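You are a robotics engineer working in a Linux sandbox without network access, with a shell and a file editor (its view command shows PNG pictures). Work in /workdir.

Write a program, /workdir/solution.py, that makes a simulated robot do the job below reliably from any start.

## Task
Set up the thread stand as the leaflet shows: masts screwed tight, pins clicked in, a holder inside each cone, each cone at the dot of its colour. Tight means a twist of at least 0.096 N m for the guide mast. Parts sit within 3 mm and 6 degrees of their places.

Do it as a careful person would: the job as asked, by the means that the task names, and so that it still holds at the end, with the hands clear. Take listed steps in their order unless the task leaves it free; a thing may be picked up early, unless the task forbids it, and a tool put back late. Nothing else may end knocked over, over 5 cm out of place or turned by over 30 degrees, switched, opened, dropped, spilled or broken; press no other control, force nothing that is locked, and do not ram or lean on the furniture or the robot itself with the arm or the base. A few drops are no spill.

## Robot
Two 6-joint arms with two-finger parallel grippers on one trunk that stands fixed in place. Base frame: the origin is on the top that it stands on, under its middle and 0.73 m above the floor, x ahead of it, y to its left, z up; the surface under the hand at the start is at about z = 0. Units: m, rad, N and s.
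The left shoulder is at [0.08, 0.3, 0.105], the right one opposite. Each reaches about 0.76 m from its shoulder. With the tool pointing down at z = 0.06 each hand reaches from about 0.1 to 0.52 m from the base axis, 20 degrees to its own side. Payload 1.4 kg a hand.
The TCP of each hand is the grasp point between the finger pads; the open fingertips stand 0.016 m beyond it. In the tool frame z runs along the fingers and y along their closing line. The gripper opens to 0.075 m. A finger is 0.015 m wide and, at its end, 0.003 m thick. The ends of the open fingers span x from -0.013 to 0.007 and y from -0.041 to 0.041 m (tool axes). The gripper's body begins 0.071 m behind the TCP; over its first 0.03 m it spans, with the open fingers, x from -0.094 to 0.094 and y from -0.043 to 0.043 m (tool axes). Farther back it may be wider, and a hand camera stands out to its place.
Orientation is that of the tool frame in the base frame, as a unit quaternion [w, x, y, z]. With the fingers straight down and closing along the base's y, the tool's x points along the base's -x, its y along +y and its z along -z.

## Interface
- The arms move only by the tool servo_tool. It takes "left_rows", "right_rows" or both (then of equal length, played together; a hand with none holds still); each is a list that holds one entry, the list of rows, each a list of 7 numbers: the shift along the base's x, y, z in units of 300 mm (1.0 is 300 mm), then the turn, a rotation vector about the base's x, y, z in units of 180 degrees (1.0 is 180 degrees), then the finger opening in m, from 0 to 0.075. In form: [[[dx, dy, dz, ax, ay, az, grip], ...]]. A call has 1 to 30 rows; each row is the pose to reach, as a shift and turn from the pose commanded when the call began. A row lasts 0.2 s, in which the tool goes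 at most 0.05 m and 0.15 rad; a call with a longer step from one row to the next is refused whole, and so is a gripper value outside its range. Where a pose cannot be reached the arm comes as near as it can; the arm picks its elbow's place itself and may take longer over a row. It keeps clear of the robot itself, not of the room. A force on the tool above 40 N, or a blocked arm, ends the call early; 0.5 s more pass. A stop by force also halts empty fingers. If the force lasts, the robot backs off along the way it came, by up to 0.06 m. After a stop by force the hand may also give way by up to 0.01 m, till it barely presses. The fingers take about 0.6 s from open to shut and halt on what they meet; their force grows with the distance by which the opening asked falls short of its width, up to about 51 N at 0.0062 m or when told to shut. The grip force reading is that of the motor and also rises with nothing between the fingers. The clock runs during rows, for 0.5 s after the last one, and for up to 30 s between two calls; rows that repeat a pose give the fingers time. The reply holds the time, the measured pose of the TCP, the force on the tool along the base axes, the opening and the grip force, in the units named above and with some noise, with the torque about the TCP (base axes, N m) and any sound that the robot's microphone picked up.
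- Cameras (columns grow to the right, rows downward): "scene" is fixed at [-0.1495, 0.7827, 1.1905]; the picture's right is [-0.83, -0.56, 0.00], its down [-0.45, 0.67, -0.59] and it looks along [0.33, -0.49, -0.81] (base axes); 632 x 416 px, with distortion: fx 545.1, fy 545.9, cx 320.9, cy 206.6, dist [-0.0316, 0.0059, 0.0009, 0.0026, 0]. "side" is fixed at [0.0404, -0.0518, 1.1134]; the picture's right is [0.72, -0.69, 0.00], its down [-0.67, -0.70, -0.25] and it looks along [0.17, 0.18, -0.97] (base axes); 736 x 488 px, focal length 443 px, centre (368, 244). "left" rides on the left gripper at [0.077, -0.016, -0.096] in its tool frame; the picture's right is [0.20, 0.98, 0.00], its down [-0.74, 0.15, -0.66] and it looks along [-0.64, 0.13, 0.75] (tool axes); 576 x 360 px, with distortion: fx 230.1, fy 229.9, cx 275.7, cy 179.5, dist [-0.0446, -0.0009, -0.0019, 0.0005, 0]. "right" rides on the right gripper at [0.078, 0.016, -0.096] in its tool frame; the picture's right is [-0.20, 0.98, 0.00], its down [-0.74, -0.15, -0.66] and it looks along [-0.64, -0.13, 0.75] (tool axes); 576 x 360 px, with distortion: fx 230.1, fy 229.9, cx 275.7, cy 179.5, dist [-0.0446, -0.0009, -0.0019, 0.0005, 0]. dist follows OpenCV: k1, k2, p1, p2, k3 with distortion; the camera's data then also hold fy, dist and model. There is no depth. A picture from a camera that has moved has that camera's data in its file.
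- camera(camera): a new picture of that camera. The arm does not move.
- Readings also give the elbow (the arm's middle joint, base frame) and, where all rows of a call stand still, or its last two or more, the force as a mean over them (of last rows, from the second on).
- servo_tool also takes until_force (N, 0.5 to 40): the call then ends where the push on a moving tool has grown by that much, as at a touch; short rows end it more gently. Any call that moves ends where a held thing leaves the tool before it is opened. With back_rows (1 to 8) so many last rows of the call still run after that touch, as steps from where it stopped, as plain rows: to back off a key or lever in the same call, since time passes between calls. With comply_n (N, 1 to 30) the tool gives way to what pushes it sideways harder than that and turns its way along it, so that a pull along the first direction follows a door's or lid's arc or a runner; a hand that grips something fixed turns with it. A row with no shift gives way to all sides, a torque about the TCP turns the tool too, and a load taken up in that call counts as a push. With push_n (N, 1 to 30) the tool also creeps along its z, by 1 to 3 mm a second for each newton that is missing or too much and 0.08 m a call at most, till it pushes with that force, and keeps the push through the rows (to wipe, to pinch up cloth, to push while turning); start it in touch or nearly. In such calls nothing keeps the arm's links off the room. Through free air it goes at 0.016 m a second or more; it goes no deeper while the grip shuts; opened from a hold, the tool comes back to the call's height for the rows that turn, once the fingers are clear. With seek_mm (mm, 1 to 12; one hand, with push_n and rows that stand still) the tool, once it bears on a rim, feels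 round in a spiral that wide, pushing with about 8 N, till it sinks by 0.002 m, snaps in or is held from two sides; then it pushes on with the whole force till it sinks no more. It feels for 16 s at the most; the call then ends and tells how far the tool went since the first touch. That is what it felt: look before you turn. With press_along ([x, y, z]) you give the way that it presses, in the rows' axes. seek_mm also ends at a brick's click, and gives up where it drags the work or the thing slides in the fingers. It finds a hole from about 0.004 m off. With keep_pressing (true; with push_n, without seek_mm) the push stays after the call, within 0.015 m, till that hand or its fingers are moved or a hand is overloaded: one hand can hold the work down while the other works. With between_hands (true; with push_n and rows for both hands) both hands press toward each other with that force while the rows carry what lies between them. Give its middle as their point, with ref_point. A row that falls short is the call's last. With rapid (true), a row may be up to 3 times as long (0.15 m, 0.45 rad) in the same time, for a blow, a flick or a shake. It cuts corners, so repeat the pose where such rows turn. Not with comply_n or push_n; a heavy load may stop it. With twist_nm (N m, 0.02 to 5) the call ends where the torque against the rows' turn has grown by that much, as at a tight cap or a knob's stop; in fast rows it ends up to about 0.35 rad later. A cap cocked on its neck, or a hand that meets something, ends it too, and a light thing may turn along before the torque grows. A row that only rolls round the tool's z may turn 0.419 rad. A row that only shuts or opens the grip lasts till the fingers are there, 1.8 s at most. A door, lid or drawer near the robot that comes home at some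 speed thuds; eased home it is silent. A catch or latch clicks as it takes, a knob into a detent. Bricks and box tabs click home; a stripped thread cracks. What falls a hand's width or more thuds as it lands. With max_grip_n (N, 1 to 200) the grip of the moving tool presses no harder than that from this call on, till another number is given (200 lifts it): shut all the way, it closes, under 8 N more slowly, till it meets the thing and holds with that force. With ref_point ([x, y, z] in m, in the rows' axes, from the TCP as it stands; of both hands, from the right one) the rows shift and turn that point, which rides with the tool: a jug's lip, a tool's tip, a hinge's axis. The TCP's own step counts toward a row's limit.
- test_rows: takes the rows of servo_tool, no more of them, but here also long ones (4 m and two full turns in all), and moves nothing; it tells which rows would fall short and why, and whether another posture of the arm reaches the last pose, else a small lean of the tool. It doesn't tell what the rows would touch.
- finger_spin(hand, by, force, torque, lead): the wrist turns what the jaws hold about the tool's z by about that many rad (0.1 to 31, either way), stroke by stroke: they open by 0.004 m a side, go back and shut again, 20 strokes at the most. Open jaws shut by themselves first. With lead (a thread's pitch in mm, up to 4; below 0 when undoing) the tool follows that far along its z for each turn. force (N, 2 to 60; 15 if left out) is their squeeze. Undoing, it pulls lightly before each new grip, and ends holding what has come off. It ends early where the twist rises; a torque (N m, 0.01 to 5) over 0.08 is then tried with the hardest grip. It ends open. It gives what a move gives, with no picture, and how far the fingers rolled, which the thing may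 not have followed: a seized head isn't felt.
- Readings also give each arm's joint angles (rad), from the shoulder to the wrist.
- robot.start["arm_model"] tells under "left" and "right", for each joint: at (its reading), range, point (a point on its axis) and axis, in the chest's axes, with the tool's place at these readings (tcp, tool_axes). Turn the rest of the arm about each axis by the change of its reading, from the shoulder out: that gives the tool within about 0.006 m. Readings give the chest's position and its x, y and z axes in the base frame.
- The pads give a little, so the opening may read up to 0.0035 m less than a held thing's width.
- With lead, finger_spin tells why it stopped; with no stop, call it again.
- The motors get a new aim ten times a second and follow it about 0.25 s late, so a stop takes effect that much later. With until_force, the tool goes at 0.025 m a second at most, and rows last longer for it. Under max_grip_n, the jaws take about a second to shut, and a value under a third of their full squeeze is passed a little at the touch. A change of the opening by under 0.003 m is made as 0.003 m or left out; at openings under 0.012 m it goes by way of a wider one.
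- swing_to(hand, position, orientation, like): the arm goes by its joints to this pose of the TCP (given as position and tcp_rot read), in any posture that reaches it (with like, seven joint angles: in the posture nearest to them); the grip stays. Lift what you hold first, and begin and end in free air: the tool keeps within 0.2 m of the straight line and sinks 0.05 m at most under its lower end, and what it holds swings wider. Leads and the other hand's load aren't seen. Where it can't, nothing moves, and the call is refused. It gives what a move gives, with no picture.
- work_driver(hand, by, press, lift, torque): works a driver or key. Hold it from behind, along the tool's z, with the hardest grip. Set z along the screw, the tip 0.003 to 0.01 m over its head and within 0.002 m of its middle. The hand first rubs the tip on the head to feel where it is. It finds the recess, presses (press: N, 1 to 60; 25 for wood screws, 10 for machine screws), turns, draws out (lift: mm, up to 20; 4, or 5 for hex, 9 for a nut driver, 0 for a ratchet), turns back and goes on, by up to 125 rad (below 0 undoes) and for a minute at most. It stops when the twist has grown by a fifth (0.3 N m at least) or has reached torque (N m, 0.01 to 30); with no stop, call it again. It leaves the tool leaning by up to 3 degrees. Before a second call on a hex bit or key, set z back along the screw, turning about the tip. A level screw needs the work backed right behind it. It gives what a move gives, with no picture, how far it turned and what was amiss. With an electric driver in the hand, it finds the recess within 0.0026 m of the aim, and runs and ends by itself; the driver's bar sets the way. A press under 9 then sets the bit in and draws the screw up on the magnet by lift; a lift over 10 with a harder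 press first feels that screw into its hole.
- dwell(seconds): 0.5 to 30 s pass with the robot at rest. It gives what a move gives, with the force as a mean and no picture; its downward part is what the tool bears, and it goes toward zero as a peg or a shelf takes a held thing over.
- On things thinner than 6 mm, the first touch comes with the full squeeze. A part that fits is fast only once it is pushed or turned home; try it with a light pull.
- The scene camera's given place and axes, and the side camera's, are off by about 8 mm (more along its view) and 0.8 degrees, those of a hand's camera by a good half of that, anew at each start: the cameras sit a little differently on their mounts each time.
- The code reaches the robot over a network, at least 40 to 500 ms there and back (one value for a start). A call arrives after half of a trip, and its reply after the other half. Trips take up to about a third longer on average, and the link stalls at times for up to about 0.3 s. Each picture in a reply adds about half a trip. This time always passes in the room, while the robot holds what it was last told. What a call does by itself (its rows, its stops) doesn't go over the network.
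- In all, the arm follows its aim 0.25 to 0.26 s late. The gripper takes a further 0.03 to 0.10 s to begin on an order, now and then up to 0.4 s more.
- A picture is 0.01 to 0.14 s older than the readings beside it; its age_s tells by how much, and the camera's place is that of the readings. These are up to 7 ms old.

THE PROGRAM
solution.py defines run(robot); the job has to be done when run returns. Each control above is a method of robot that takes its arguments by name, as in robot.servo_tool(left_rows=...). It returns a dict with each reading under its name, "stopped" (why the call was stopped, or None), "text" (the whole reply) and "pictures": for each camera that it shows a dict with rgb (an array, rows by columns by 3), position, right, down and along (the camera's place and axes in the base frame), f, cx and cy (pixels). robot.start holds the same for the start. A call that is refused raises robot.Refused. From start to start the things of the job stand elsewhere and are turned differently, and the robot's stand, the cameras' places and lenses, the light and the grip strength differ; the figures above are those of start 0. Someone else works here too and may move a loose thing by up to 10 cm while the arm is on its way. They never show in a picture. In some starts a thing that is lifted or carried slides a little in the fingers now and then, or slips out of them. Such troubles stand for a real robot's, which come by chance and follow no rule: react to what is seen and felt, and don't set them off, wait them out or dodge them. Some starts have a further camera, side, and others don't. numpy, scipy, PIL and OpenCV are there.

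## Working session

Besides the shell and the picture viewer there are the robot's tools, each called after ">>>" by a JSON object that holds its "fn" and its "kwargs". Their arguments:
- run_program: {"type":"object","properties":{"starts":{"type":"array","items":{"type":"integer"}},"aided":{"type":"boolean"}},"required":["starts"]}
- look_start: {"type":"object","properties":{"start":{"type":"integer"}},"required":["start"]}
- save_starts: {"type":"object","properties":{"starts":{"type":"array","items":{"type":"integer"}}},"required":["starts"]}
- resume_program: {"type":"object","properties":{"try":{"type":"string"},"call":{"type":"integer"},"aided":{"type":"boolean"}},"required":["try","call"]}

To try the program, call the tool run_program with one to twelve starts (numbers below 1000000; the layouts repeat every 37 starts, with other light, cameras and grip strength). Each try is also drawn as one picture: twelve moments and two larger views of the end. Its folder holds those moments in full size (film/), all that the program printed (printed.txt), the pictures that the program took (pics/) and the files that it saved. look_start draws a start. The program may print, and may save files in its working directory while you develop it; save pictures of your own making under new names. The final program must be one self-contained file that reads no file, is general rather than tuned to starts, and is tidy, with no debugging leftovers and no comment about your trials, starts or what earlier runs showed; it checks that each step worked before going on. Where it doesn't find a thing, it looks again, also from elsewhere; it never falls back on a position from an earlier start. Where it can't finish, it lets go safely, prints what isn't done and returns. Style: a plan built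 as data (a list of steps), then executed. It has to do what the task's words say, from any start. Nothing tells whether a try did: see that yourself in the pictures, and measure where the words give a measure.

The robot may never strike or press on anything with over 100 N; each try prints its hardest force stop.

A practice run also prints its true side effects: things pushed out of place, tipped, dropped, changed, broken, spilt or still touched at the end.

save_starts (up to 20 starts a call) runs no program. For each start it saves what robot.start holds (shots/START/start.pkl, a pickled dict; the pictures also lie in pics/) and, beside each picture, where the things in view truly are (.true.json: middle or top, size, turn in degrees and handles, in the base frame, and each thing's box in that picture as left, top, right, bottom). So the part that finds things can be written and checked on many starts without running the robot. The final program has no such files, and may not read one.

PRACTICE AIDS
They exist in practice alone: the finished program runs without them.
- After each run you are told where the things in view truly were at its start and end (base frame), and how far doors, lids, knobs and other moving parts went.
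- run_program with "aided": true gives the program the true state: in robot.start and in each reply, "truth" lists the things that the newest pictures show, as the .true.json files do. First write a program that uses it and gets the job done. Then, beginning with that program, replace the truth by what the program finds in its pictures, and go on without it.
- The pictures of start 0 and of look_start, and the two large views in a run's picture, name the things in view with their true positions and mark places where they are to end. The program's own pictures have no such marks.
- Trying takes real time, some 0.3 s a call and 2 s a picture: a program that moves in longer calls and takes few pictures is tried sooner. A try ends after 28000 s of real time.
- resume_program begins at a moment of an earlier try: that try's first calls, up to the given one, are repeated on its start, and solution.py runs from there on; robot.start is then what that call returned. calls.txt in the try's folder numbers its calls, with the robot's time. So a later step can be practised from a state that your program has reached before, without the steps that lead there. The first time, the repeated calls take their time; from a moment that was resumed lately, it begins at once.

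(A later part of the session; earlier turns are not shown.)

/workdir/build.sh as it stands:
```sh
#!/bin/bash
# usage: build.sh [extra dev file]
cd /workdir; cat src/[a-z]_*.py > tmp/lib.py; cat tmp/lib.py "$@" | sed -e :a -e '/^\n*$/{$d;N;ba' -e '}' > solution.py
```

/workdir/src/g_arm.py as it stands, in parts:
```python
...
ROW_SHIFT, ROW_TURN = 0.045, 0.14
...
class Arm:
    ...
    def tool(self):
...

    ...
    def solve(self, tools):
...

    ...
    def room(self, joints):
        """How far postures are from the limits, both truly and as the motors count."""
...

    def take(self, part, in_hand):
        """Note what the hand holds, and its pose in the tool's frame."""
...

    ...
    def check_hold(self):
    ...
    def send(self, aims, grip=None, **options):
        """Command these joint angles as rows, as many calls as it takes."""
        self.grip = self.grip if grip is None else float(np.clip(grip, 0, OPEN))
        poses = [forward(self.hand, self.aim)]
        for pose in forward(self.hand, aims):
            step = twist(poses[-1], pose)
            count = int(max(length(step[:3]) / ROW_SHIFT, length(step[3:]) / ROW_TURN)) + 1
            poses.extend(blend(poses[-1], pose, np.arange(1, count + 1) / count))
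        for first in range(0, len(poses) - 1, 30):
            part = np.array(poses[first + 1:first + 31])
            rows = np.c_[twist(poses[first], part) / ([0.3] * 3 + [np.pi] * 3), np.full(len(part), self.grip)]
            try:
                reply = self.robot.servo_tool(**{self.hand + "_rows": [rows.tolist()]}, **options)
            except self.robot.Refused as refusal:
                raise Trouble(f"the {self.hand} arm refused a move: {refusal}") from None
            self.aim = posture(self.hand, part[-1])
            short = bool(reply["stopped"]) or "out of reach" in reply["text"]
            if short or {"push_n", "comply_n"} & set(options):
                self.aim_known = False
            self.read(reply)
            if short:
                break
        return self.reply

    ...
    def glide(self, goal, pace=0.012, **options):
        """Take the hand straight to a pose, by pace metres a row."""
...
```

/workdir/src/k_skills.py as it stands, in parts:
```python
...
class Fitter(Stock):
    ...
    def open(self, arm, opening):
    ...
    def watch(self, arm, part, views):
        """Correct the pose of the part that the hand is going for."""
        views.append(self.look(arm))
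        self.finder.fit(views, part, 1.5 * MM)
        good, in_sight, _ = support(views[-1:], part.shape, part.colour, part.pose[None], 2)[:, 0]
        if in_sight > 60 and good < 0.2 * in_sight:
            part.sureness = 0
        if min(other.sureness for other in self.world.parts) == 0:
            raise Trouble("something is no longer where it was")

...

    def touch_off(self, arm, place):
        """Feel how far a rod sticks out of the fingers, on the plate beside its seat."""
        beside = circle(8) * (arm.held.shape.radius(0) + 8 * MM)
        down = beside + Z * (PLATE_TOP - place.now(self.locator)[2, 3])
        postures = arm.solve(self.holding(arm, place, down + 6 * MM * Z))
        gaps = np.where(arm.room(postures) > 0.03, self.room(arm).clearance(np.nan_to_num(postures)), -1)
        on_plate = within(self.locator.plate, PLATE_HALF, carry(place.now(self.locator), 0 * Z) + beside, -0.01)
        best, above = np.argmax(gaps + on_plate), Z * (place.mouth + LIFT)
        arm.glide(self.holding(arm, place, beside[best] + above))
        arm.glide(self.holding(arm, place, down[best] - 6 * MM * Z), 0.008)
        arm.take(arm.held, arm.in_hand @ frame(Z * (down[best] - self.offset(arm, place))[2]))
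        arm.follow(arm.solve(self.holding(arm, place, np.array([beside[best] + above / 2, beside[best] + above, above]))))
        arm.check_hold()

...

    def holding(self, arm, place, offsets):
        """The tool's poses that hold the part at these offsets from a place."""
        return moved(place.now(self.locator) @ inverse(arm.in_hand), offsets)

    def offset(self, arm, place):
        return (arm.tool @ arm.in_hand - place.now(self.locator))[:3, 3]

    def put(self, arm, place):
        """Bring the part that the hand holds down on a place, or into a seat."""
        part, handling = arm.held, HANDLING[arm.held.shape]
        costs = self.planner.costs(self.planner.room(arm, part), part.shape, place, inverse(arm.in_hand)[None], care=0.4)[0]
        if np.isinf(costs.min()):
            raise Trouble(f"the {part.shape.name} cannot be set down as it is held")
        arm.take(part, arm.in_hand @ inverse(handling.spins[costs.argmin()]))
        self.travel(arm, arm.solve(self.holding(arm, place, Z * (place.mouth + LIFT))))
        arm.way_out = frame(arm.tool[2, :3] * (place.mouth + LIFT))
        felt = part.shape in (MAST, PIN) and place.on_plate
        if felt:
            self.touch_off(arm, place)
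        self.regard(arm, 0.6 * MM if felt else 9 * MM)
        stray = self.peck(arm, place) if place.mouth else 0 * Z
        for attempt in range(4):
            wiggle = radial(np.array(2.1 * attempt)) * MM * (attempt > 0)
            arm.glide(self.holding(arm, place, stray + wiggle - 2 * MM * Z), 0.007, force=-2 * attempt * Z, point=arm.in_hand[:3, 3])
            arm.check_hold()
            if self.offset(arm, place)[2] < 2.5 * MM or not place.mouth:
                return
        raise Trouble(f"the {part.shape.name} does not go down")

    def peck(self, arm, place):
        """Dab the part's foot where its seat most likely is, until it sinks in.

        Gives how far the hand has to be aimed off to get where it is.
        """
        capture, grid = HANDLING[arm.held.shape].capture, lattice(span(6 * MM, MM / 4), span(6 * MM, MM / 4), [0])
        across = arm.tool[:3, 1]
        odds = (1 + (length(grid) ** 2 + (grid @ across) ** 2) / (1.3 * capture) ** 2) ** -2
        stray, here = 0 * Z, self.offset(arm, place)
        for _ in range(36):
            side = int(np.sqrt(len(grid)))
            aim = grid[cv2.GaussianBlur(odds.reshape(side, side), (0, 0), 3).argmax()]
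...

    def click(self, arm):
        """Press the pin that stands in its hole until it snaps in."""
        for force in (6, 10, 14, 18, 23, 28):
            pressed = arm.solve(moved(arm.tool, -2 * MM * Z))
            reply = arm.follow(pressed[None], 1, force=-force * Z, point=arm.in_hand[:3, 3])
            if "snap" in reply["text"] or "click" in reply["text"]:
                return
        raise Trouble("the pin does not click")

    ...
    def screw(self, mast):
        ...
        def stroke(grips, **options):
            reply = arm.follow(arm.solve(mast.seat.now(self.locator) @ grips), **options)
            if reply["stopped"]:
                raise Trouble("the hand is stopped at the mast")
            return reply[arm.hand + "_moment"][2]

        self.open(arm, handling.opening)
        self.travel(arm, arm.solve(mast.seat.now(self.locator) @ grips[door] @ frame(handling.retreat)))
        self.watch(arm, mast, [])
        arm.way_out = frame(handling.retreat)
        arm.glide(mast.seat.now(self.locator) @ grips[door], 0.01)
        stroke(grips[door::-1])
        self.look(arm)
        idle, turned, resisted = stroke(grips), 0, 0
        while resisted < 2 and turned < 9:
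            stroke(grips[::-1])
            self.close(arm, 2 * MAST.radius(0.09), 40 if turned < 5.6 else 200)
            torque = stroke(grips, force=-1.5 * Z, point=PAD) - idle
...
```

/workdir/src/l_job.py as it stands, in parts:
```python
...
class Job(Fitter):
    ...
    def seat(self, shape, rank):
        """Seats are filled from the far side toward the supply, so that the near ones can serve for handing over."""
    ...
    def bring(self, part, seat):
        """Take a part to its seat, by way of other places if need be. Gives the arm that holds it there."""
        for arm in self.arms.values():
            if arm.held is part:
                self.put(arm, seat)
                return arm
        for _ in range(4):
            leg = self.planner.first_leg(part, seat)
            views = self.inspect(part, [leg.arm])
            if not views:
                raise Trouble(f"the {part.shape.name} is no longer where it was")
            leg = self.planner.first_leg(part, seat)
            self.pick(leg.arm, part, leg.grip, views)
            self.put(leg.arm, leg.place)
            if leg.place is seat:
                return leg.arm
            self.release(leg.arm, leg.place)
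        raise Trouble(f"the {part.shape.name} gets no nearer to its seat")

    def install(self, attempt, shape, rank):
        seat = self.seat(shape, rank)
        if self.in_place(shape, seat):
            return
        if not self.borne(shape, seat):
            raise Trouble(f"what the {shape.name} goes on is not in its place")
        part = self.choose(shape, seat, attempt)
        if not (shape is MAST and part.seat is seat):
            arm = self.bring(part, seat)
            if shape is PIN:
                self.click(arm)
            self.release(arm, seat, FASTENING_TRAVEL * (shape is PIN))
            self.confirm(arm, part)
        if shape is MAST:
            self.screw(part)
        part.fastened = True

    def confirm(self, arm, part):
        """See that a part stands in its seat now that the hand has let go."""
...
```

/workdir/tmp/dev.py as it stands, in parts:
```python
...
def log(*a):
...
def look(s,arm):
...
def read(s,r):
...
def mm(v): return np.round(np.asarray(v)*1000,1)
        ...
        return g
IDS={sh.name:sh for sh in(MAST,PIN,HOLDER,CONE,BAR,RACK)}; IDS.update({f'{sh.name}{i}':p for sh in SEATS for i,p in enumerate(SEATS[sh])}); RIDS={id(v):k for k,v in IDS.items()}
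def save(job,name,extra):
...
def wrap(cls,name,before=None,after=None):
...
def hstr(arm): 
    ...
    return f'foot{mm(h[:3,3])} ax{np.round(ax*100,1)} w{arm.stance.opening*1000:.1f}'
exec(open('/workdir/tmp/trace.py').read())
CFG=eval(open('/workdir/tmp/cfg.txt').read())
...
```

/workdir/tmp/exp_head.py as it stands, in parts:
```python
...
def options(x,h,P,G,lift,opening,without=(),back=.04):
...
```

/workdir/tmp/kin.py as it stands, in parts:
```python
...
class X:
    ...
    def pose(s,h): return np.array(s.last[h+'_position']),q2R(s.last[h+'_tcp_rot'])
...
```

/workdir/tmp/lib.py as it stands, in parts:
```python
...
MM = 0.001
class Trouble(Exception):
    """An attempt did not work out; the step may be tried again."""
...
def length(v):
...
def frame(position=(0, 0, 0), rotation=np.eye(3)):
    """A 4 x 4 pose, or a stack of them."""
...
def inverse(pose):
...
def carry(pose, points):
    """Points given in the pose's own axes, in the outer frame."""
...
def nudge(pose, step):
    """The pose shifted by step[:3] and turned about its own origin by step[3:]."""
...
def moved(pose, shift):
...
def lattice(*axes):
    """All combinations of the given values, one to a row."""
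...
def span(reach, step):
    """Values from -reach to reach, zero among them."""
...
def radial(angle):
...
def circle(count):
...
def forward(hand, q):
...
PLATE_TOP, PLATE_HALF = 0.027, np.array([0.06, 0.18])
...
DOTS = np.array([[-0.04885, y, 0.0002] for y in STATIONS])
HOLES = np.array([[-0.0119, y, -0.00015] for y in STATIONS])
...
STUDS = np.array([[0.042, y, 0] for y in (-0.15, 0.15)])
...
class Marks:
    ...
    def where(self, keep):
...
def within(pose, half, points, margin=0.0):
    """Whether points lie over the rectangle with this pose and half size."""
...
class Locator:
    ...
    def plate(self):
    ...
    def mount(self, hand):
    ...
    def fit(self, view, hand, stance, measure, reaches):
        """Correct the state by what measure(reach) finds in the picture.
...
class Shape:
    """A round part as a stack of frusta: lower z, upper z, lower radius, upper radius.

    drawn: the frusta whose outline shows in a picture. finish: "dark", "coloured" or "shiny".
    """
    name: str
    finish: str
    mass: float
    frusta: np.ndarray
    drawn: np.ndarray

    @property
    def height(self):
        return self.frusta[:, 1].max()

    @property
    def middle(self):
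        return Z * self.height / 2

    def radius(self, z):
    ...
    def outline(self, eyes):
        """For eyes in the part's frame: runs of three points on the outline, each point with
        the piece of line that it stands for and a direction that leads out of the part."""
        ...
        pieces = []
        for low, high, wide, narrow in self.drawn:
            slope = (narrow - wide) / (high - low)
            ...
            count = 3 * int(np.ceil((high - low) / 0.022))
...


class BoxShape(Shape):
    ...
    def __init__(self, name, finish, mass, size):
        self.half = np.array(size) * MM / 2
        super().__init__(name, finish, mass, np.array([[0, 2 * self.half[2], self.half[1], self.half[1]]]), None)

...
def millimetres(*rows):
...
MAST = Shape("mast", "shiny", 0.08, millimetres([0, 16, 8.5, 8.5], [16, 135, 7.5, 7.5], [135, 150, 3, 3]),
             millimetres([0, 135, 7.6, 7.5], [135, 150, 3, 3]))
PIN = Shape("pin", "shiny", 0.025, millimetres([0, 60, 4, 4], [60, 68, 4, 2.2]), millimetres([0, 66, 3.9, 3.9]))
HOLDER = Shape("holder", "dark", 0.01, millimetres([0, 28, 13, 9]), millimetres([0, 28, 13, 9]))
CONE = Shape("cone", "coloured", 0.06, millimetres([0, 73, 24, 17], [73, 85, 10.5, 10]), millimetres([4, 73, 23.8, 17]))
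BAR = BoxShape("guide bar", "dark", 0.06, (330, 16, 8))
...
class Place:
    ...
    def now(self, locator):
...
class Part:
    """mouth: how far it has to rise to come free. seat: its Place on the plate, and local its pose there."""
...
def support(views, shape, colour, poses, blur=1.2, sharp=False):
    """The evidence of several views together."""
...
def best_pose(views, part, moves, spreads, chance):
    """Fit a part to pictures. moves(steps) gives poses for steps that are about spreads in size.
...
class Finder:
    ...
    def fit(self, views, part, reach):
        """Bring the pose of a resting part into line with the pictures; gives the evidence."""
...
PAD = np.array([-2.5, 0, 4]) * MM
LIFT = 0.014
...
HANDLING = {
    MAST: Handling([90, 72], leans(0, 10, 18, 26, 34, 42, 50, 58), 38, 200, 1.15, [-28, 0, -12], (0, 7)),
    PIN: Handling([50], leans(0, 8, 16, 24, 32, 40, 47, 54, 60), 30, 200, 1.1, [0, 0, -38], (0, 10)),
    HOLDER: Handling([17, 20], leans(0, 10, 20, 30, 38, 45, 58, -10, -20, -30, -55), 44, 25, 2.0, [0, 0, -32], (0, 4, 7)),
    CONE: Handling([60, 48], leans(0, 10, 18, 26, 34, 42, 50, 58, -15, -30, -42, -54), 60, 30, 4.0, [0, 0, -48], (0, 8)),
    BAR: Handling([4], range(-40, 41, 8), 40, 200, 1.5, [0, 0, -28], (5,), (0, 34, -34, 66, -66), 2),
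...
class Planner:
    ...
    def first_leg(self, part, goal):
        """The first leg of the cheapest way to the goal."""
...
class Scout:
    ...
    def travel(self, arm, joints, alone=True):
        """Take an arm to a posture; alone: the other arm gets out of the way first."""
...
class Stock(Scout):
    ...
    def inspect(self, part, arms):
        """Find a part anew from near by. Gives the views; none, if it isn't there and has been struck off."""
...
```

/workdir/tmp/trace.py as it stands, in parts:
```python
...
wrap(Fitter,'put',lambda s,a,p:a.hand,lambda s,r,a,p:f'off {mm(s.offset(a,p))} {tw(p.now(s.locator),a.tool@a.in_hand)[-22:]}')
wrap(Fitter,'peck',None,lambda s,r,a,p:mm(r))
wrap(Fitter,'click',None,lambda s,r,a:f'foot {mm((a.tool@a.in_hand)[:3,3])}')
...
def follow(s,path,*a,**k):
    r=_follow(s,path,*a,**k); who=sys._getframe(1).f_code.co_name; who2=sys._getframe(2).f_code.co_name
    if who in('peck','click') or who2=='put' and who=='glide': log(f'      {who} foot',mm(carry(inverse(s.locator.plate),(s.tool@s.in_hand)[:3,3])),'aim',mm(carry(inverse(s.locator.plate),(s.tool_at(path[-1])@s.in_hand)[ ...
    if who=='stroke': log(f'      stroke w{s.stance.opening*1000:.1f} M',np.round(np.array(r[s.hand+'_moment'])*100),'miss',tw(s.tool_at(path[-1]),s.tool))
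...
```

View /workdir/tmp/m.png

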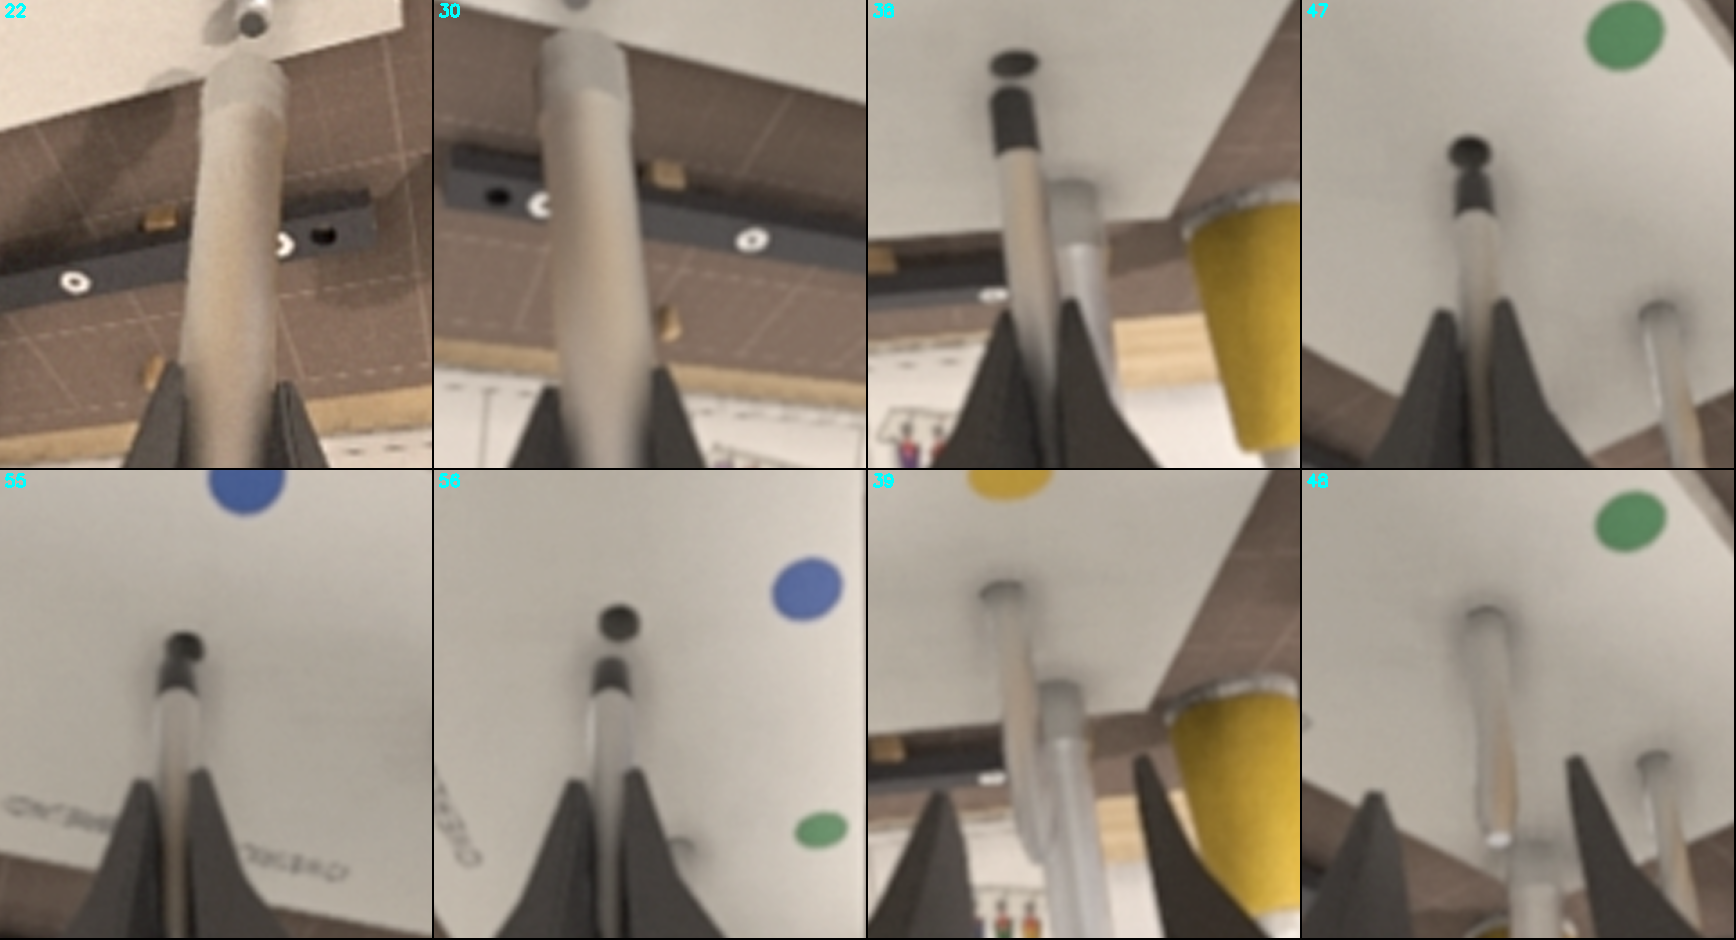

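```bash
cd /workdir && python3 - <<'EOF'
p='src/e_parts.py'; s=open(p).read()
s=s.replace('''HOLDER = Shape("holder"''','''# What shows best of a rod that the hand holds.
FEET = {MAST: Shape("collar", "shiny", 0, None, millimetres([0, 16, 8.3, 8.3], [16, 60, 7.5, 7.5])),
        PIN: Shape("plug", "dark", 0, None, millimetres([0, 12, 3.6, 3.7]))}
HOLDER = Shape("holder"''')
s=s.replace('FEET = {MAST: Shape("collar", "shiny", 0, None, millimetres([0, 16, 8.3, 8.3], [16, 60, 7.5, 7.5])),','FEET = {MAST: Shape("collar", "shiny", 0, millimetres([0, 16, 8.3, 8.3])),')
s=s.replace('PIN: Shape("plug", "dark", 0, None, millimetres([0, 12, 3.6, 3.7]))}','PIN: Shape("plug", "dark", 0, millimetres([0, 12, 3.6, 3.7]))}')
s=s.replace('''    drawn: np.ndarray

''','''    drawn: np.ndarray = None

''')
s=s.replace("for low, high, wide, narrow in self.drawn:","for low, high, wide, narrow in self.frusta if self.drawn is None else self.drawn:")
s=s.replace('''millimetres([0, 28, 13, 9]), millimetres([0, 28, 13, 9]))''','''millimetres([0, 28, 13, 9]))''')
s=s.replace("self.half[1]]]), None)","self.half[1]]]))")
s=s.replace("drawn: the frusta whose outline shows in a picture.","drawn: the frusta whose outline shows in a picture, if not the same.\n   ")
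open(p,'w').write(s)

p='src/g_arm.py'; s=open(p).read()
s=s.replace('''        poses = [forward(self.hand, self.aim)]
''','''        poses, stride = [forward(self.hand, self.aim)], 3 if options.get("rapid") else 1
''')
s=s.replace("count = int(max(length(step[:3]) / ROW_SHIFT, length(step[3:]) / ROW_TURN)) + 1","count = int(max(length(step[:3]) / ROW_SHIFT, length(step[3:]) / ROW_TURN) / stride) + 1")
open(p,'w').write(s)

p='src/k_skills.py'; s=open(p).read()
a=s.index("    def touch_off("); b=s.index("    def click(")
s=s[:a]+'''    def holding(self, arm, place, offsets):
        """The tool's poses that hold the part at these offsets from a place."""
        return moved(place.now(self.locator) @ inverse(arm.in_hand), offsets)

    def offset(self, arm, place):
        return (arm.tool @ arm.in_hand - place.now(self.locator))[:3, 3]

    def best_offset(self, arm, place, offsets, wanted):
        """Of the offsets from a place that are wanted most, a near one that leaves the arm room."""
        postures = arm.solve(self.holding(arm, place, offsets))
        gaps = np.where(arm.room(postures) > 0.03, self.room(arm).gaps(np.nan_to_num(postures))[:, 0], -1)
        return offsets[np.argmax(wanted + 300 * np.minimum(gaps, 6 * MM) - 3 * length(offsets - self.offset(arm, place)))]

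    def touch_off(self, arm, seat):
        """Feel how far a rod sticks out of the fingers, on the plate beside its seat."""
        middle, above = seat.now(self.locator)[:3, 3], Z * (seat.mouth + LIFT)
        level = Z * (PLATE_TOP - middle[2])
        spots = circle(12) * (arm.held.shape.radius(0) + 9 * MM) + level + 6 * MM * Z
        spot = self.best_offset(arm, seat, spots, within(self.locator.plate, PLATE_HALF, middle + spots, -0.01)) * [1, 1, 0]
        arm.glide(self.holding(arm, seat, spot + above))
        arm.glide(self.holding(arm, seat, spot + level - 6 * MM * Z), 0.008)
        arm.take(arm.held, arm.in_hand @ frame(Z * (level - self.offset(arm, seat))))
        arm.glide(self.holding(arm, seat, spot + above))
        arm.check_hold()

    def show_foot(self, arm, seat):
        """Hold a rod where its foot shows against a plain ground: a mast's over the mat, a pin's over the plate."""
        locator, foot = self.locator, FEET[arm.held.shape]
        offsets = lattice(span(0.042, 0.007), span(0.042, 0.007), [seat.mouth + LIFT])
        tools = self.holding(arm, seat, offsets)
        eyes = (tools @ locator.mount(arm.hand))[:, None, :3, 3]
        halo = np.concatenate([circle(8) * (foot.radius(0) + 3 * MM) + Z * z for z in (-4 * MM, 0, foot.height)])
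        sights = carry(tools @ arm.in_hand, halo) - eyes
        ground = eyes + sights * (PLATE_TOP - eyes[..., 2:]) / sights[..., 2:]
        plain = within(locator.plate, PLATE_HALF, ground)
        if arm.held.shape is MAST:
            plain = ~plain
        else:
            plain &= length(ground[:, :, None] - carry(locator.plate, np.r_[HOLES, DOTS, STUDS])).min(2) > 8 * MM
        arm.glide(self.holding(arm, seat, self.best_offset(arm, seat, offsets, 2 * plain.mean(1))))

    def regard(self, arm, seen, slide):
        """See how the part lies in the fingers: it may have turned, or slid by about slide. seen: what shows of it."""
        view, part = copy.copy(self.look(arm)), Part(seen, None, arm.held.colour)
        view.depth = view.depth_to_held
        along = arm.in_hand[:3, 0 if seen is BAR else 2]
        ways = np.r_[np.c_[[np.cross(Y, along), Y, along], np.zeros((3, 3))], np.c_[np.zeros((2, 3)), [Y, np.cross(Y, along)]]]

        def moves(steps):
            return arm.tool @ nudge(frame(PAD), steps @ ways) @ frame(-PAD) @ arm.in_hand

        steady, merit = best_pose([view], part, moves, np.array([1.2, 0.4, 0.3, 20, 12]) * MM, self.chance)
        slid, other_merit = best_pose([view], part, moves, np.array([2.5, 0.4, slide / MM, 50, 12]) * MM, self.chance)
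        arm.take(arm.held, inverse(arm.tool) @ (slid if other_merit > 1.1 * merit + 2 else steady))

    def put(self, arm, place):
        """Bring the part that the hand holds down on a place, or into a seat."""
        part, handling = arm.held, HANDLING[arm.held.shape]
        costs = self.planner.costs(self.planner.room(arm, part), part.shape, place, inverse(arm.in_hand)[None], care=0.4)[0]
        if np.isinf(costs.min()):
            raise Trouble(f"the {part.shape.name} cannot be set down as it is held")
        arm.take(part, arm.in_hand @ inverse(handling.spins[costs.argmin()]))
        above = Z * (place.mouth + LIFT)
        self.travel(arm, arm.solve(self.holding(arm, place, above)))
        arm.way_out = frame(arm.tool[2, :3] * above[2])
        if part.shape in FEET and place.on_plate:
            self.touch_off(arm, place)
            self.show_foot(arm, place)
            self.regard(arm, FEET[part.shape], 0.3 * MM)
            arm.glide(self.holding(arm, place, above))
        else:
            self.regard(arm, part.shape, 9 * MM)
        if place.mouth:
            self.peck(arm, place)
        else:
            self.lower(arm, place, 0 * Z)

    def lower(self, arm, place, aside):
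        """Take the part down to a place, wiggling it if it sticks; tells whether it got there."""
        for attempt in range(3):
            wiggle = radial(np.array(2.5 * attempt)) * MM * (attempt > 0)
            arm.glide(self.holding(arm, place, aside + wiggle - 2 * MM * Z), 0.007, force=-3 * attempt * Z, point=arm.in_hand[:3, 3])
            arm.check_hold()
            if self.offset(arm, place)[2] < 2 * MM:
                return True
        return False

    def peck(self, arm, seat):
        """Dab the part's foot where its seat most likely is, until it sinks in."""
        capture, grid = HANDLING[arm.held.shape].capture, lattice(span(6 * MM, MM / 4), span(6 * MM, MM / 4), [0])
        odds = (1 + (length(grid) ** 2 + (grid @ arm.tool[:3, 1]) ** 2) / (1.3 * capture) ** 2) ** -2
        side, stray, rims = int(np.sqrt(len(grid))), 0 * Z, [seat.mouth] * 2
        for _ in range(24):
            aim, rim = grid[cv2.GaussianBlur(odds.reshape(side, side), (0, 0), 3).argmax()], np.median(rims[-3:])
            levels = rim + np.array([9, 9, 5, 1, -2, -5.5]) * MM
            here = self.offset(arm, seat)
            way = np.r_[[here * [1, 1, 0] + stray + Z * max(here[2], levels[0])], aim + stray + np.outer(levels, Z)]
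            arm.follow(arm.solve(self.holding(arm, seat, way)))
            arm.check_hold()
            here = self.offset(arm, seat)
            if here[2] < rim - 2 * MM and self.lower(arm, seat, (here + stray / 2) * [1, 1, 0]):
                return
            rims.append(min(max(here[2], seat.mouth - 2.5 * MM), seat.mouth + 5 * MM))
            stray = np.clip(stray - 0.4 * (here - aim) * [1, 1, 0], -3 * MM, 3 * MM)
            odds *= 1 - 0.8 / (1 + (length((grid - here)[:, :2]) / capture) ** 6)
        raise Trouble(f"the {arm.held.shape.name} does not find its seat")

'''+s[b:]
s=s.replace('''        self.watch(arm, mast, [])
        arm.way_out''','''        self.look(arm)
        arm.way_out''')
s=s.replace('''            reply = arm.follow(arm.solve(mast.seat.now(self.locator) @ grips), **options)''','''            reply = arm.follow(arm.solve(mast.seat.now(self.locator) @ grips), rapid=True, **options)''')
open(p,'w').write(s)

p='src/l_job.py'; s=open(p).read()
s=s.replace('''            leg = self.planner.first_leg(part, seat)
            views = self.inspect(part, [leg.arm])
            if not views:
                raise Trouble(f"the {part.shape.name} is no longer where it was")
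            leg = self.planner.first_leg(part, seat)
''','''            leg, views = self.planner.first_leg(part, seat), []
            if not part.mouth:
                views = self.inspect(part, [leg.arm])
                if not views:
                    raise Trouble(f"the {part.shape.name} is no longer where it was")
                leg = self.planner.first_leg(part, seat)
''')
s=s.replace('''            self.confirm(arm, part)
''','''            if shape not in FEET:
                self.confirm(arm, part)
''')
open(p,'w').write(s)
p='tmp/trace.py'; s=open(p).read()
s=s.replace("wrap(Fitter,'peck',None,lambda s,r,a,p:mm(r))","wrap(Fitter,'touch_off',None,lambda s,r,a,p:hstr(a))").replace("who2=='put' and who=='glide'","who2=='lower' and who=='glide'")
open(p,'w').write(s)
p='tmp/dev.py'; s=open(p).read()
s=s.replace("RIDS={id(v)","IDS.update({f.name:f for f in FEET.values()}); RIDS={id(v)")
open(p,'w').write(s)
EOF
grep -n "def watch" -A12 src/k_skills.py; ls runs/030_start12/ck*; echo "dict(resume='030_start12/ck03_270.pkl')" > tmp/cfg.txt; ./build.sh tmp/dev.py; wc -l runs/030_start12/calls.txt; sed -n '50,53p;268,272p' runs/030_start12/calls.txt
```

```text
22:    def watch(self, arm, part, views):
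23-        """Correct the pose of the part that the hand is going for."""
24-        views.append(self.look(arm))
25-        self.finder.fit(views, part, 1.5 * MM)
26-        good, in_sight, _ = support(views[-1:], part.shape, part.colour, part.pose[None], 2)[:, 0]
27-        if in_sight > 60 and good < 0.2 * in_sight:
28-            part.sureness = 0
29-        if min(other.sureness for other in self.world.parts) == 0:
30-            raise Trouble("something is no longer where it was")
31-
32-    def pick(self, arm, part, grip, views):
33-        handling = HANDLING[part.shape]
34-        self.open(arm, handling.opening)
runs/030_start12/ck01_51.pkl
runs/030_start12/ck02_150.pkl
runs/030_start12/ck03_270.pkl
runs/030_start12/ck04_309.pkl
runs/030_start12/ck05_363.pkl
528 runs/030_start12/calls.txt
50 127.8 s servo_tool
51 128.0 s camera
52 133.6 s servo_tool
53 138.3 s servo_tool
268 724.5 s servo_tool
269 726.6 s servo_tool
270 728.1 s servo_tool
271 732.4 s servo_tool
272 732.6 s camera
```

```bash
cd /workdir && python3 - <<'EOF'
p='src/k_skills.py'; s=open(p).read()
s=s.replace('''        views.append(self.look(arm))
        self.finder.fit(views, part, 1.5 * MM)
        good, in_sight, _ = support(views[-1:], part.shape, part.colour, part.pose[None], 2)[:, 0]
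        if in_sight > 60 and good < 0.2 * in_sight:
            part.sureness = 0
''','''        views.append(self.look(arm))
        if not (part.seat and part.shape in FEET):
            self.finder.fit(views, part, 1.5 * MM)
            good, in_sight, _ = support(views[-1:], part.shape, part.colour, part.pose[None], 2)[:, 0]
            if in_sight > 60 and good < 0.2 * in_sight:
                part.sureness = 0
''')
open(p,'w').write(s)
EOF
echo "dict()" > tmp/cfg.txt; ./build.sh tmp/dev.py; python3 -m pyflakes tmp/lib.py 2>&1 | head
```

```text
python3.13: No module named pyflakes
```

>>> {"fn": "run_program", "kwargs": {"starts": [13,25]}}

```text
start 13: the program ran to its end; ended at 1547 s after 718 calls; force stops 0; side effects: none; picture: runs/031_start13/film.png
truly, at the start (base frame, m): thread stand base middle [0.29, 0.09, 0.025], turned -90.0 degrees; cone holder middle [0.255, -0.165, 0.023], turned -173.0 degrees; thread cone middle [0.514, 0.374, 0.052], turned 93.0 degrees; cone holder middle [0.104, -0.131, 0.014], turned -89.0 degrees; thread cone middle [0.224, 0.438, 0.052], turned -92.0 degrees; cone holder middle [0.192, -0.283, 0.023], turned -11.0 degrees; thread cone middle [0.269, 0.325, 0.052], turned 127.0 degrees; cone holder middle [0.319, -0.177, 0.023], turned 103.0 degrees; thread cone middle [0.501, 0.501, 0.052], turned -137.0 degrees; cone holder middle [0.347, -0.233, 0.023], turned 146.0 degrees; thread cone middle [0.35, 0.405, 0.052], turned -90.0 degrees; thread guide bar middle [0.41, 0.09, 0.021], turned -90.0 degrees; spool pin middle [0.44, -0.135, 0.043], turned -90.0 degrees; spool pin middle [0.44, -0.18, 0.043], turned -90.0 degrees; spool pin middle [0.44, -0.225, 0.043], turned -90.0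 degrees; spool pin middle [0.44, -0.27, 0.043], turned -90.0 degrees
truly, at the end (base frame, m): thread stand base middle [0.29, 0.091, 0.025], turned -90.0 degrees; cone holder middle [0.278, 0.228, 0.041], turned -77.0 degrees; thread cone middle [0.514, 0.374, 0.052], turned 93.0 degrees; cone holder middle [0.104, -0.131, 0.014], turned -89.0 degrees; thread cone middle [0.224, 0.439, 0.052], turned -92.0 degrees; cone holder middle [0.278, 0.09, 0.041], turned 94.0 degrees; thread cone middle [0.269, 0.326, 0.052], turned 127.0 degrees; cone holder middle [0.278, 0.158, 0.041], turned 89.0 degrees; thread cone middle [0.501, 0.501, 0.052], turned -137.0 degrees; cone holder middle [0.277, 0.023, 0.041], turned -65.0 degrees; thread cone middle [0.35, 0.406, 0.052], turned -90.0 degrees; thread guide bar middle [0.41, 0.09, 0.021], turned -90.0 degrees; spool pin middle [0.278, 0.227, 0.049], turned 18.0 degrees; spool pin middle [0.278, 0.159, 0.049], turned -89.0 degrees; spool pin middle [0.278, 0.09, 0.049], turned -74.0 degrees; spool pin middle [0.278, 0.023, 0.049], turned -133.0 degrees
t988 put a holder on its pin (1 of 5): the holder is not in its seat
t1058 put a holder on its pin (1 of 5): the holder does not find its seat
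t1111 put a holder on its pin (1 of 5): the holder does not find its seat
t1278 put a holder on its pin (3 of 5): the holder is not in its seat
t1315 put a holder on its pin (3 of 5): something is no longer where it was
t1405 put a holder on its pin (4 of 5): something is no longer where it was
t1546 put a holder on its pin (5 of 5): no holder for this seat is found
t1546 put a holder on its pin (5 of 5): no holder for this seat is found
t1546 put a holder on its pin (5 of 5): no holder for this seat is found
t1546 put a holder on its pin (5 of 5): no holder for this seat is found
t1546 put a holder on its pin (5 of 5): no holder for this seat is found
t1546 put a holder on its pin (5 of 5): no holder for this seat is found
t1546 undone ['put a holder on its pin (5 of 5)'] calls 718 real 2111

start 25: the program ran to its end; ended at 1375 s after 689 calls; force stops 0; side effects: none; picture: runs/031_start25/film.png
truly, at the start (base frame, m): thread stand base middle [0.29, 0.14, 0.025], turned -90.0 degrees; cone holder middle [0.169, -0.124, 0.014], turned 179.0 degrees; thread cone middle [0.474, 0.416, 0.052], turned -116.0 degrees; cone holder middle [0.204, -0.186, 0.023], turned 176.0 degrees; thread cone middle [0.219, 0.516, 0.052], turned -41.0 degrees; cone holder middle [0.254, -0.209, 0.023], turned 176.0 degrees; thread cone middle [0.256, 0.422, 0.052], turned 15.0 degrees; cone holder middle [0.352, -0.107, 0.023], turned -103.0 degrees; thread cone middle [0.417, 0.559, 0.052], turned -50.0 degrees; cone holder middle [0.316, -0.244, 0.023], turned 173.0 degrees; thread cone middle [0.35, 0.455, 0.052], turned -90.0 degrees; thread guide bar middle [0.41, 0.14, 0.021], turned -90.0 degrees; spool pin middle [0.44, -0.085, 0.043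], turned -90.0 degrees; spool pin middle [0.44, -0.13, 0.043], turned -90.0 degrees; spool pin middle [0.44, -0.175, 0.043], turned -90.0 degrees; spool pin middle [0.44, -0.22, 0.043], turned -90.0 degrees
truly, at the end (base frame, m): thread stand base middle [0.29, 0.14, 0.025], turned -90.0 degrees; cone holder middle [0.278, 0.208, 0.041], turned -88.0 degrees; thread cone middle [0.276, 0.276, 0.07], turned -103.0 degrees; cone holder middle [0.278, 0.14, 0.041], turned -143.0 degrees; thread cone middle [0.276, 0.209, 0.07], turned -163.0 degrees; cone holder middle [0.278, 0.072, 0.041], turned -139.0 degrees; thread cone middle [0.278, 0.142, 0.07], turned -92.0 degrees; cone holder middle [0.278, 0.275, 0.041], turned 178.0 degrees; thread cone middle [0.276, 0.073, 0.07], turned -140.0 degrees; cone holder middle [0.277, 0.004, 0.041], turned -70.0 degrees; thread cone middle [0.276, 0.004, 0.07], turned -151.0 degrees; thread guide bar middle [0.332, 0.159, 0.175], turned -90.0 degrees; spool pin middle [0.278, 0.276, 0.049], turned -2.0 degrees; guide mast middle [0.332, 0.29, 0.102], turned -16.0 degrees; guide mast middle [0.332, -0.01, 0.102], turned -77.0 degrees; folded toddler sweatshirt middle [0.274, 0.85, 0.038], turned -89.0 degrees
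t1313 put the guide bar on the masts (1 of 1): the guide bar does not find its seat
t1375 undone [] calls 689 real 2018
```

```bash
cd /workdir; for r in runs/031*; do grep "^==\|!!!" $r/log.txt; done
```

```text
== 0 find the base plate and the parts call 0 t0 real 0 cpu 0
== 1 screw a mast tight (1 of 2) call 106 t320 real 240 cpu 41
== 2 screw a mast tight (2 of 2) call 184 t503 real 514 cpu 44
== 3 click a pin in (1 of 5) call 262 t686 real 785 cpu 47
== 4 click a pin in (2 of 5) call 287 t725 real 837 cpu 48
== 5 click a pin in (3 of 5) call 312 t766 real 901 cpu 49
== 6 click a pin in (4 of 5) call 333 t794 real 945 cpu 50
== 7 click a pin in (5 of 5) call 358 t830 real 1003 cpu 51
== 8 put a holder on its pin (1 of 5) call 384 t868 real 1069 cpu 53
!!! put a holder on its pin (1 of 5): the holder is not in its seat
!!! put a holder on its pin (1 of 5): the holder does not find its seat
!!! put a holder on its pin (1 of 5): the holder does not find its seat
== 9 put a holder on its pin (2 of 5) call 527 t1141 real 1565 cpu 59
== 10 put a holder on its pin (3 of 5) call 547 t1184 real 1610 cpu 61
!!! put a holder on its pin (3 of 5): the holder is not in its seat
!!! put a holder on its pin (3 of 5): something is no longer where it was
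== 11 put a holder on its pin (4 of 5) call 647 t1380 real 1925 cpu 84
!!! put a holder on its pin (4 of 5): something is no longer where it was
== 12 put a holder on its pin (5 of 5) call 718 t1546 real 2111 cpu 128
!!! put a holder on its pin (5 of 5): no holder for this seat is found
!!! put a holder on its pin (5 of 5): no holder for this seat is found
!!! put a holder on its pin (5 of 5): no holder for this seat is found
!!! put a holder on its pin (5 of 5): no holder for this seat is found
!!! put a holder on its pin (5 of 5): no holder for this seat is found
!!! put a holder on its pin (5 of 5): no holder for this seat is found
== end call 718 t1546 real 2111
!!! undone ['put a holder on its pin (5 of 5)'] calls 718 real 2111
== 0 find the base plate and the parts call 0 t0 real 0 cpu 0
== 1 screw a mast tight (1 of 2) call 113 t334 real 242 cpu 34
== 2 screw a mast tight (2 of 2) call 192 t514 real 514 cpu 37
== 3 click a pin in (1 of 5) call 266 t681 real 770 cpu 40
== 4 click a pin in (2 of 5) call 291 t721 real 829 cpu 41
== 5 click a pin in (3 of 5) call 317 t759 real 895 cpu 42
== 6 click a pin in (4 of 5) call 342 t794 real 957 cpu 43
== 7 click a pin in (5 of 5) call 369 t832 real 1024 cpu 44
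== 8 put a holder on its pin (1 of 5) call 397 t879 real 1103 cpu 46
== 9 put a holder on its pin (2 of 5) call 421 t937 real 1156 cpu 49
== 10 put a holder on its pin (3 of 5) call 438 t968 real 1189 cpu 51
== 11 put a holder on its pin (4 of 5) call 457 t997 real 1241 cpu 53
== 12 put a holder on its pin (5 of 5) call 479 t1035 real 1290 cpu 55
== 13 put a cone at its dot (1 of 5) call 499 t1066 real 1344 cpu 57
== 14 put a cone at its dot (2 of 5) call 519 t1104 real 1395 cpu 59
== 15 put a cone at its dot (3 of 5) call 538 t1138 real 1445 cpu 61
== 16 put a cone at its dot (4 of 5) call 557 t1171 real 1490 cpu 63
== 17 put a cone at its dot (5 of 5) call 576 t1201 real 1531 cpu 65
== 18 put the guide bar on the masts (1 of 1) call 595 t1230 real 1573 cpu 66
!!! put the guide bar on the masts (1 of 1): the guide bar does not find its seat
== 19 take the hands clear call 688 t1370 real 2015 cpu 70
== end call 689 t1375 real 2018
!!! undone [] calls 689 real 2018
```

```bash
cd /workdir && cat > tmp/lg.sh <<'EOF'
#!/bin/bash
# lg.sh RUN from to [grep -v pattern]: part of a log
awk -v a="== $2 " -v b="== $3 " 'index($0,a)==1{p=1} index($0,b)==1{p=0} p' /workdir/runs/$1*/log.txt | grep -v "^   part" | grep -Ev "${4:-NOTHING}" | sed -E 's/ +/ /g; s/\[ /[/g; s/ \([0-9.]+s\)//; s/ ax\[-?0\. -?0\. 100\.\]//' | cut -c1-150
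EOF
chmod +x tmp/lg.sh; tmp/lg.sh 031_start13 1 8 "stroke|close|settle|first_leg|v[0-9]+ [lr]|watch|pick|put |release|regard foot"
```

```text
== 1 screw a mast tight (1 of 2) call 106 t320 real 240 cpu 41
 touch_off -> foot[47.7 -0. 76.2] ax[-56.3 -0. -82.7] w14.9
 regard -> foot[45.1 0.6 77.9] ax[-54. -0.5 -84.2] w14.9
 peck foot [38.1 -146.2 5.2] aim [42. -150. 8.5] F [-1.2, 2.2, 6.9]
 glide foot [41.2 -145.5 4.5] aim [38.1 -146.2 2. ] F [3.7, -4.8, 3.3]
 [127 t354] screw 
 screwing -> right lean 6 n 19 door 0
== 2 screw a mast tight (2 of 2) call 184 t503 real 514 cpu 44
 touch_off -> foot[25.5 -0. 87.8] ax[-31.8 -0. -94.8] w14.9
 regard -> foot[27.8 -0. 87. ] ax[-34.2 0. -94. ] w14.9
 peck foot [41.1 150.8 14. ] aim [42. 150. 8.5] F [3.1, 0.3, 6.5]
 peck foot [39.1 149.2 13.8] aim [42.6 149.4 8.5] F [3.2, 1.4, 5.8]
 peck foot [43.4 149.4 6. ] aim [43.9 149.6 8.5] F [5.9, -1.0, -3.1]
 glide foot [44.1 149. 5.5] aim [44.2 149.4 2. ] F [0.8, 0.6, 6.4]
 [209 t550] screw 
 screwing -> left lean 0 n 19 door 0
== 3 click a pin in (1 of 5) call 262 t686 real 785 cpu 47
 touch_off -> foot[30.8 0. 42.1] ax[-64.7 0. -76.3] w6.8
 regard -> foot[32. -0.2 41.2] ax[-65.2 0.3 -75.8] w6.8
 peck foot [-11.4 135.7 -3.9] aim [-11.9 136. -5.5] F [-1.4, -1.0, 6.2]
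 glide foot [-11.1 135.7 -6.2] aim [-11.4 135.7 -10. ] F [-2.4, -1.1, 8.5]
 click foot [-12.1 135.6 -8.8] aim [-11.1 135.7 -8.2] F [-2.3, -0.7, 12.5]
 ! l 721.1 None ['heard: snap']
 click foot [-13.3 135.8 -14.7] aim [-12.1 135.6 -10.8] F [0.2, 0.5, 13.0]
 click -> foot [284.6 232. 12.3]
== 4 click a pin in (2 of 5) call 287 t725 real 837 cpu 48
 touch_off -> foot[16.6 0. 48.2] ax[-41.3 0. -91.1] w7.1
 regard -> foot[18.3 -0.2 47.5] ax[-42.1 0.3 -90.7] w7.1
 peck foot [-12.4 66.9 -0.4] aim [-11.9 68. -5.5] F [4.3, 6.8, 6.2]
 peck foot [-11.8 66.3 -0.3] aim [-11.5 68.7 -5.5] F [3.9, 6.8, 5.5]
 peck foot [-13.9 68.4 -3. ] aim [-11.4 69.7 -5.8] F [3.0, 4.9, 2.3]
 glide foot [-12.9 68. -6.1] aim [-13.8 69. -10. ] F [3.2, 6.5, 4.6]
 click foot [-13.3 67.6 -8.7] aim [-12.9 68. -8.1] F [2.6, 4.2, 9.5]
 ! r 761.7 None ['heard: snap']
 click foot [-13.3 67.4 -13.4] aim [-13.3 67.6 -10.7] F [3.4, 3.8, 13.4]
 click -> foot [285.9 163.6 13.6]
== 5 click a pin in (3 of 5) call 312 t766 real 901 cpu 49
 touch_off -> foot[11. -0. 48.1] ax[-28.7 -0. -95.8] w6.8
 regard -> foot[12.2 -0.1 47.7] ax[-29.3 0.3 -95.6] w6.8
 peck foot [-12.2 1. -3.8] aim [-11.9 -0. -5.5] F [0.3, 1.4, 4.0]
 glide foot [-11.5 0.5 -6.1] aim [-12.2 1. -10. ] F [1.4, 1.5, 5.4]
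 click foot [-11.7 0.1 -8.8] aim [-11.5 0.5 -8.1] F [0.6, 0.1, 9.7]
 ! r 790.6 None ['heard: snap']
 click foot [-12.1 -0.3 -13. ] aim [-11.7 0.1 -10.8] F [-0.2, -1.2, 12.6]
 click -> foot [288.3 95.8 14. ]
== 6 click a pin in (4 of 5) call 333 t794 real 945 cpu 50
 touch_off -> foot[4.1 0. 51.2] ax[-14. -0. -99.] w6.5
 regard -> foot[5.2 -0.2 51. ] ax[-14.8 0.2 -98.9] w6.5
 peck foot [-13.1 -68.9 -0.7] aim [-11.9 -68. -5.5] F [3.2, 3.2, 9.8]
 peck foot [-12.2 -69.5 -0.7] aim [-11.2 -67.4 -5.5] F [3.1, 4.0, 9.1]
 peck foot [-13.5 -69.4 -0.7] aim [-10.9 -66.7 -6.2] F [2.7, 1.5, 9.1]
 peck foot [-11.1 -67.4 -5.2] aim [-10.2 -66. -6.2] F [2.5, 1.7, 7.1]
 glide foot [-11.2 -67.4 -7. ] aim [-10.3 -66.5 -10. ] F [3.0, 5.7, 4.6]
 click foot [-11.3 -67.7 -8.6] aim [-11.2 -67.4 -9. ] F [0.8, 2.1, 6.6]
 ! r 826.6 None ['heard: snap']
 click foot [-11.4 -67.8 -13.9] aim [-11.3 -67.7 -10.6] F [1.2, 3.0, 10.6]
 click -> foot [289.9 28.3 13.1]
== 7 click a pin in (5 of 5) call 358 t830 real 1003 cpu 51
 touch_off -> foot[-2.6 -0. 51.9] ax[-0.5 -0. -100. ] w6.8
 regard -> foot[-2.8 -0. 51.9] ax[-0.3 0.1 -100. ] w6.8
 peck foot [-12.5 -136.7 -0.1] aim [-11.9 -136. -5.5] F [0.6, 3.4, 10.7]
 peck foot [-13. -138.9 0. ] aim [-11.4 -135.5 -5.5] F [0.8, 3.0, 10.4]
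 peck foot [-14.4 -134.8 -0.3] aim [-10.8 -134.2 -5.5] F [1.6, 2.6, 11.1]
 peck foot [-11.1 -135.2 -6. ] aim [-9.7 -134.6 -5.6] F [-0.4, 0.8, 6.4]
 glide foot [-10.8 -135.8 -7.5] aim [-10.1 -134.6 -10. ] F [1.9, 4.2, 8.8]
 click foot [-11.4 -135.8 -8.6] aim [-10.8 -135.8 -9.5] F [0.4, 1.2, 11.9]
 ! r 865.1 None ['heard: snap']
 click foot [-12. -135.7 -12.9] aim [-11.4 -135.8 -10.6] F [-1.5, 1.0, 13.9]
 click -> foot [290.5 -39.6 14.1]
```

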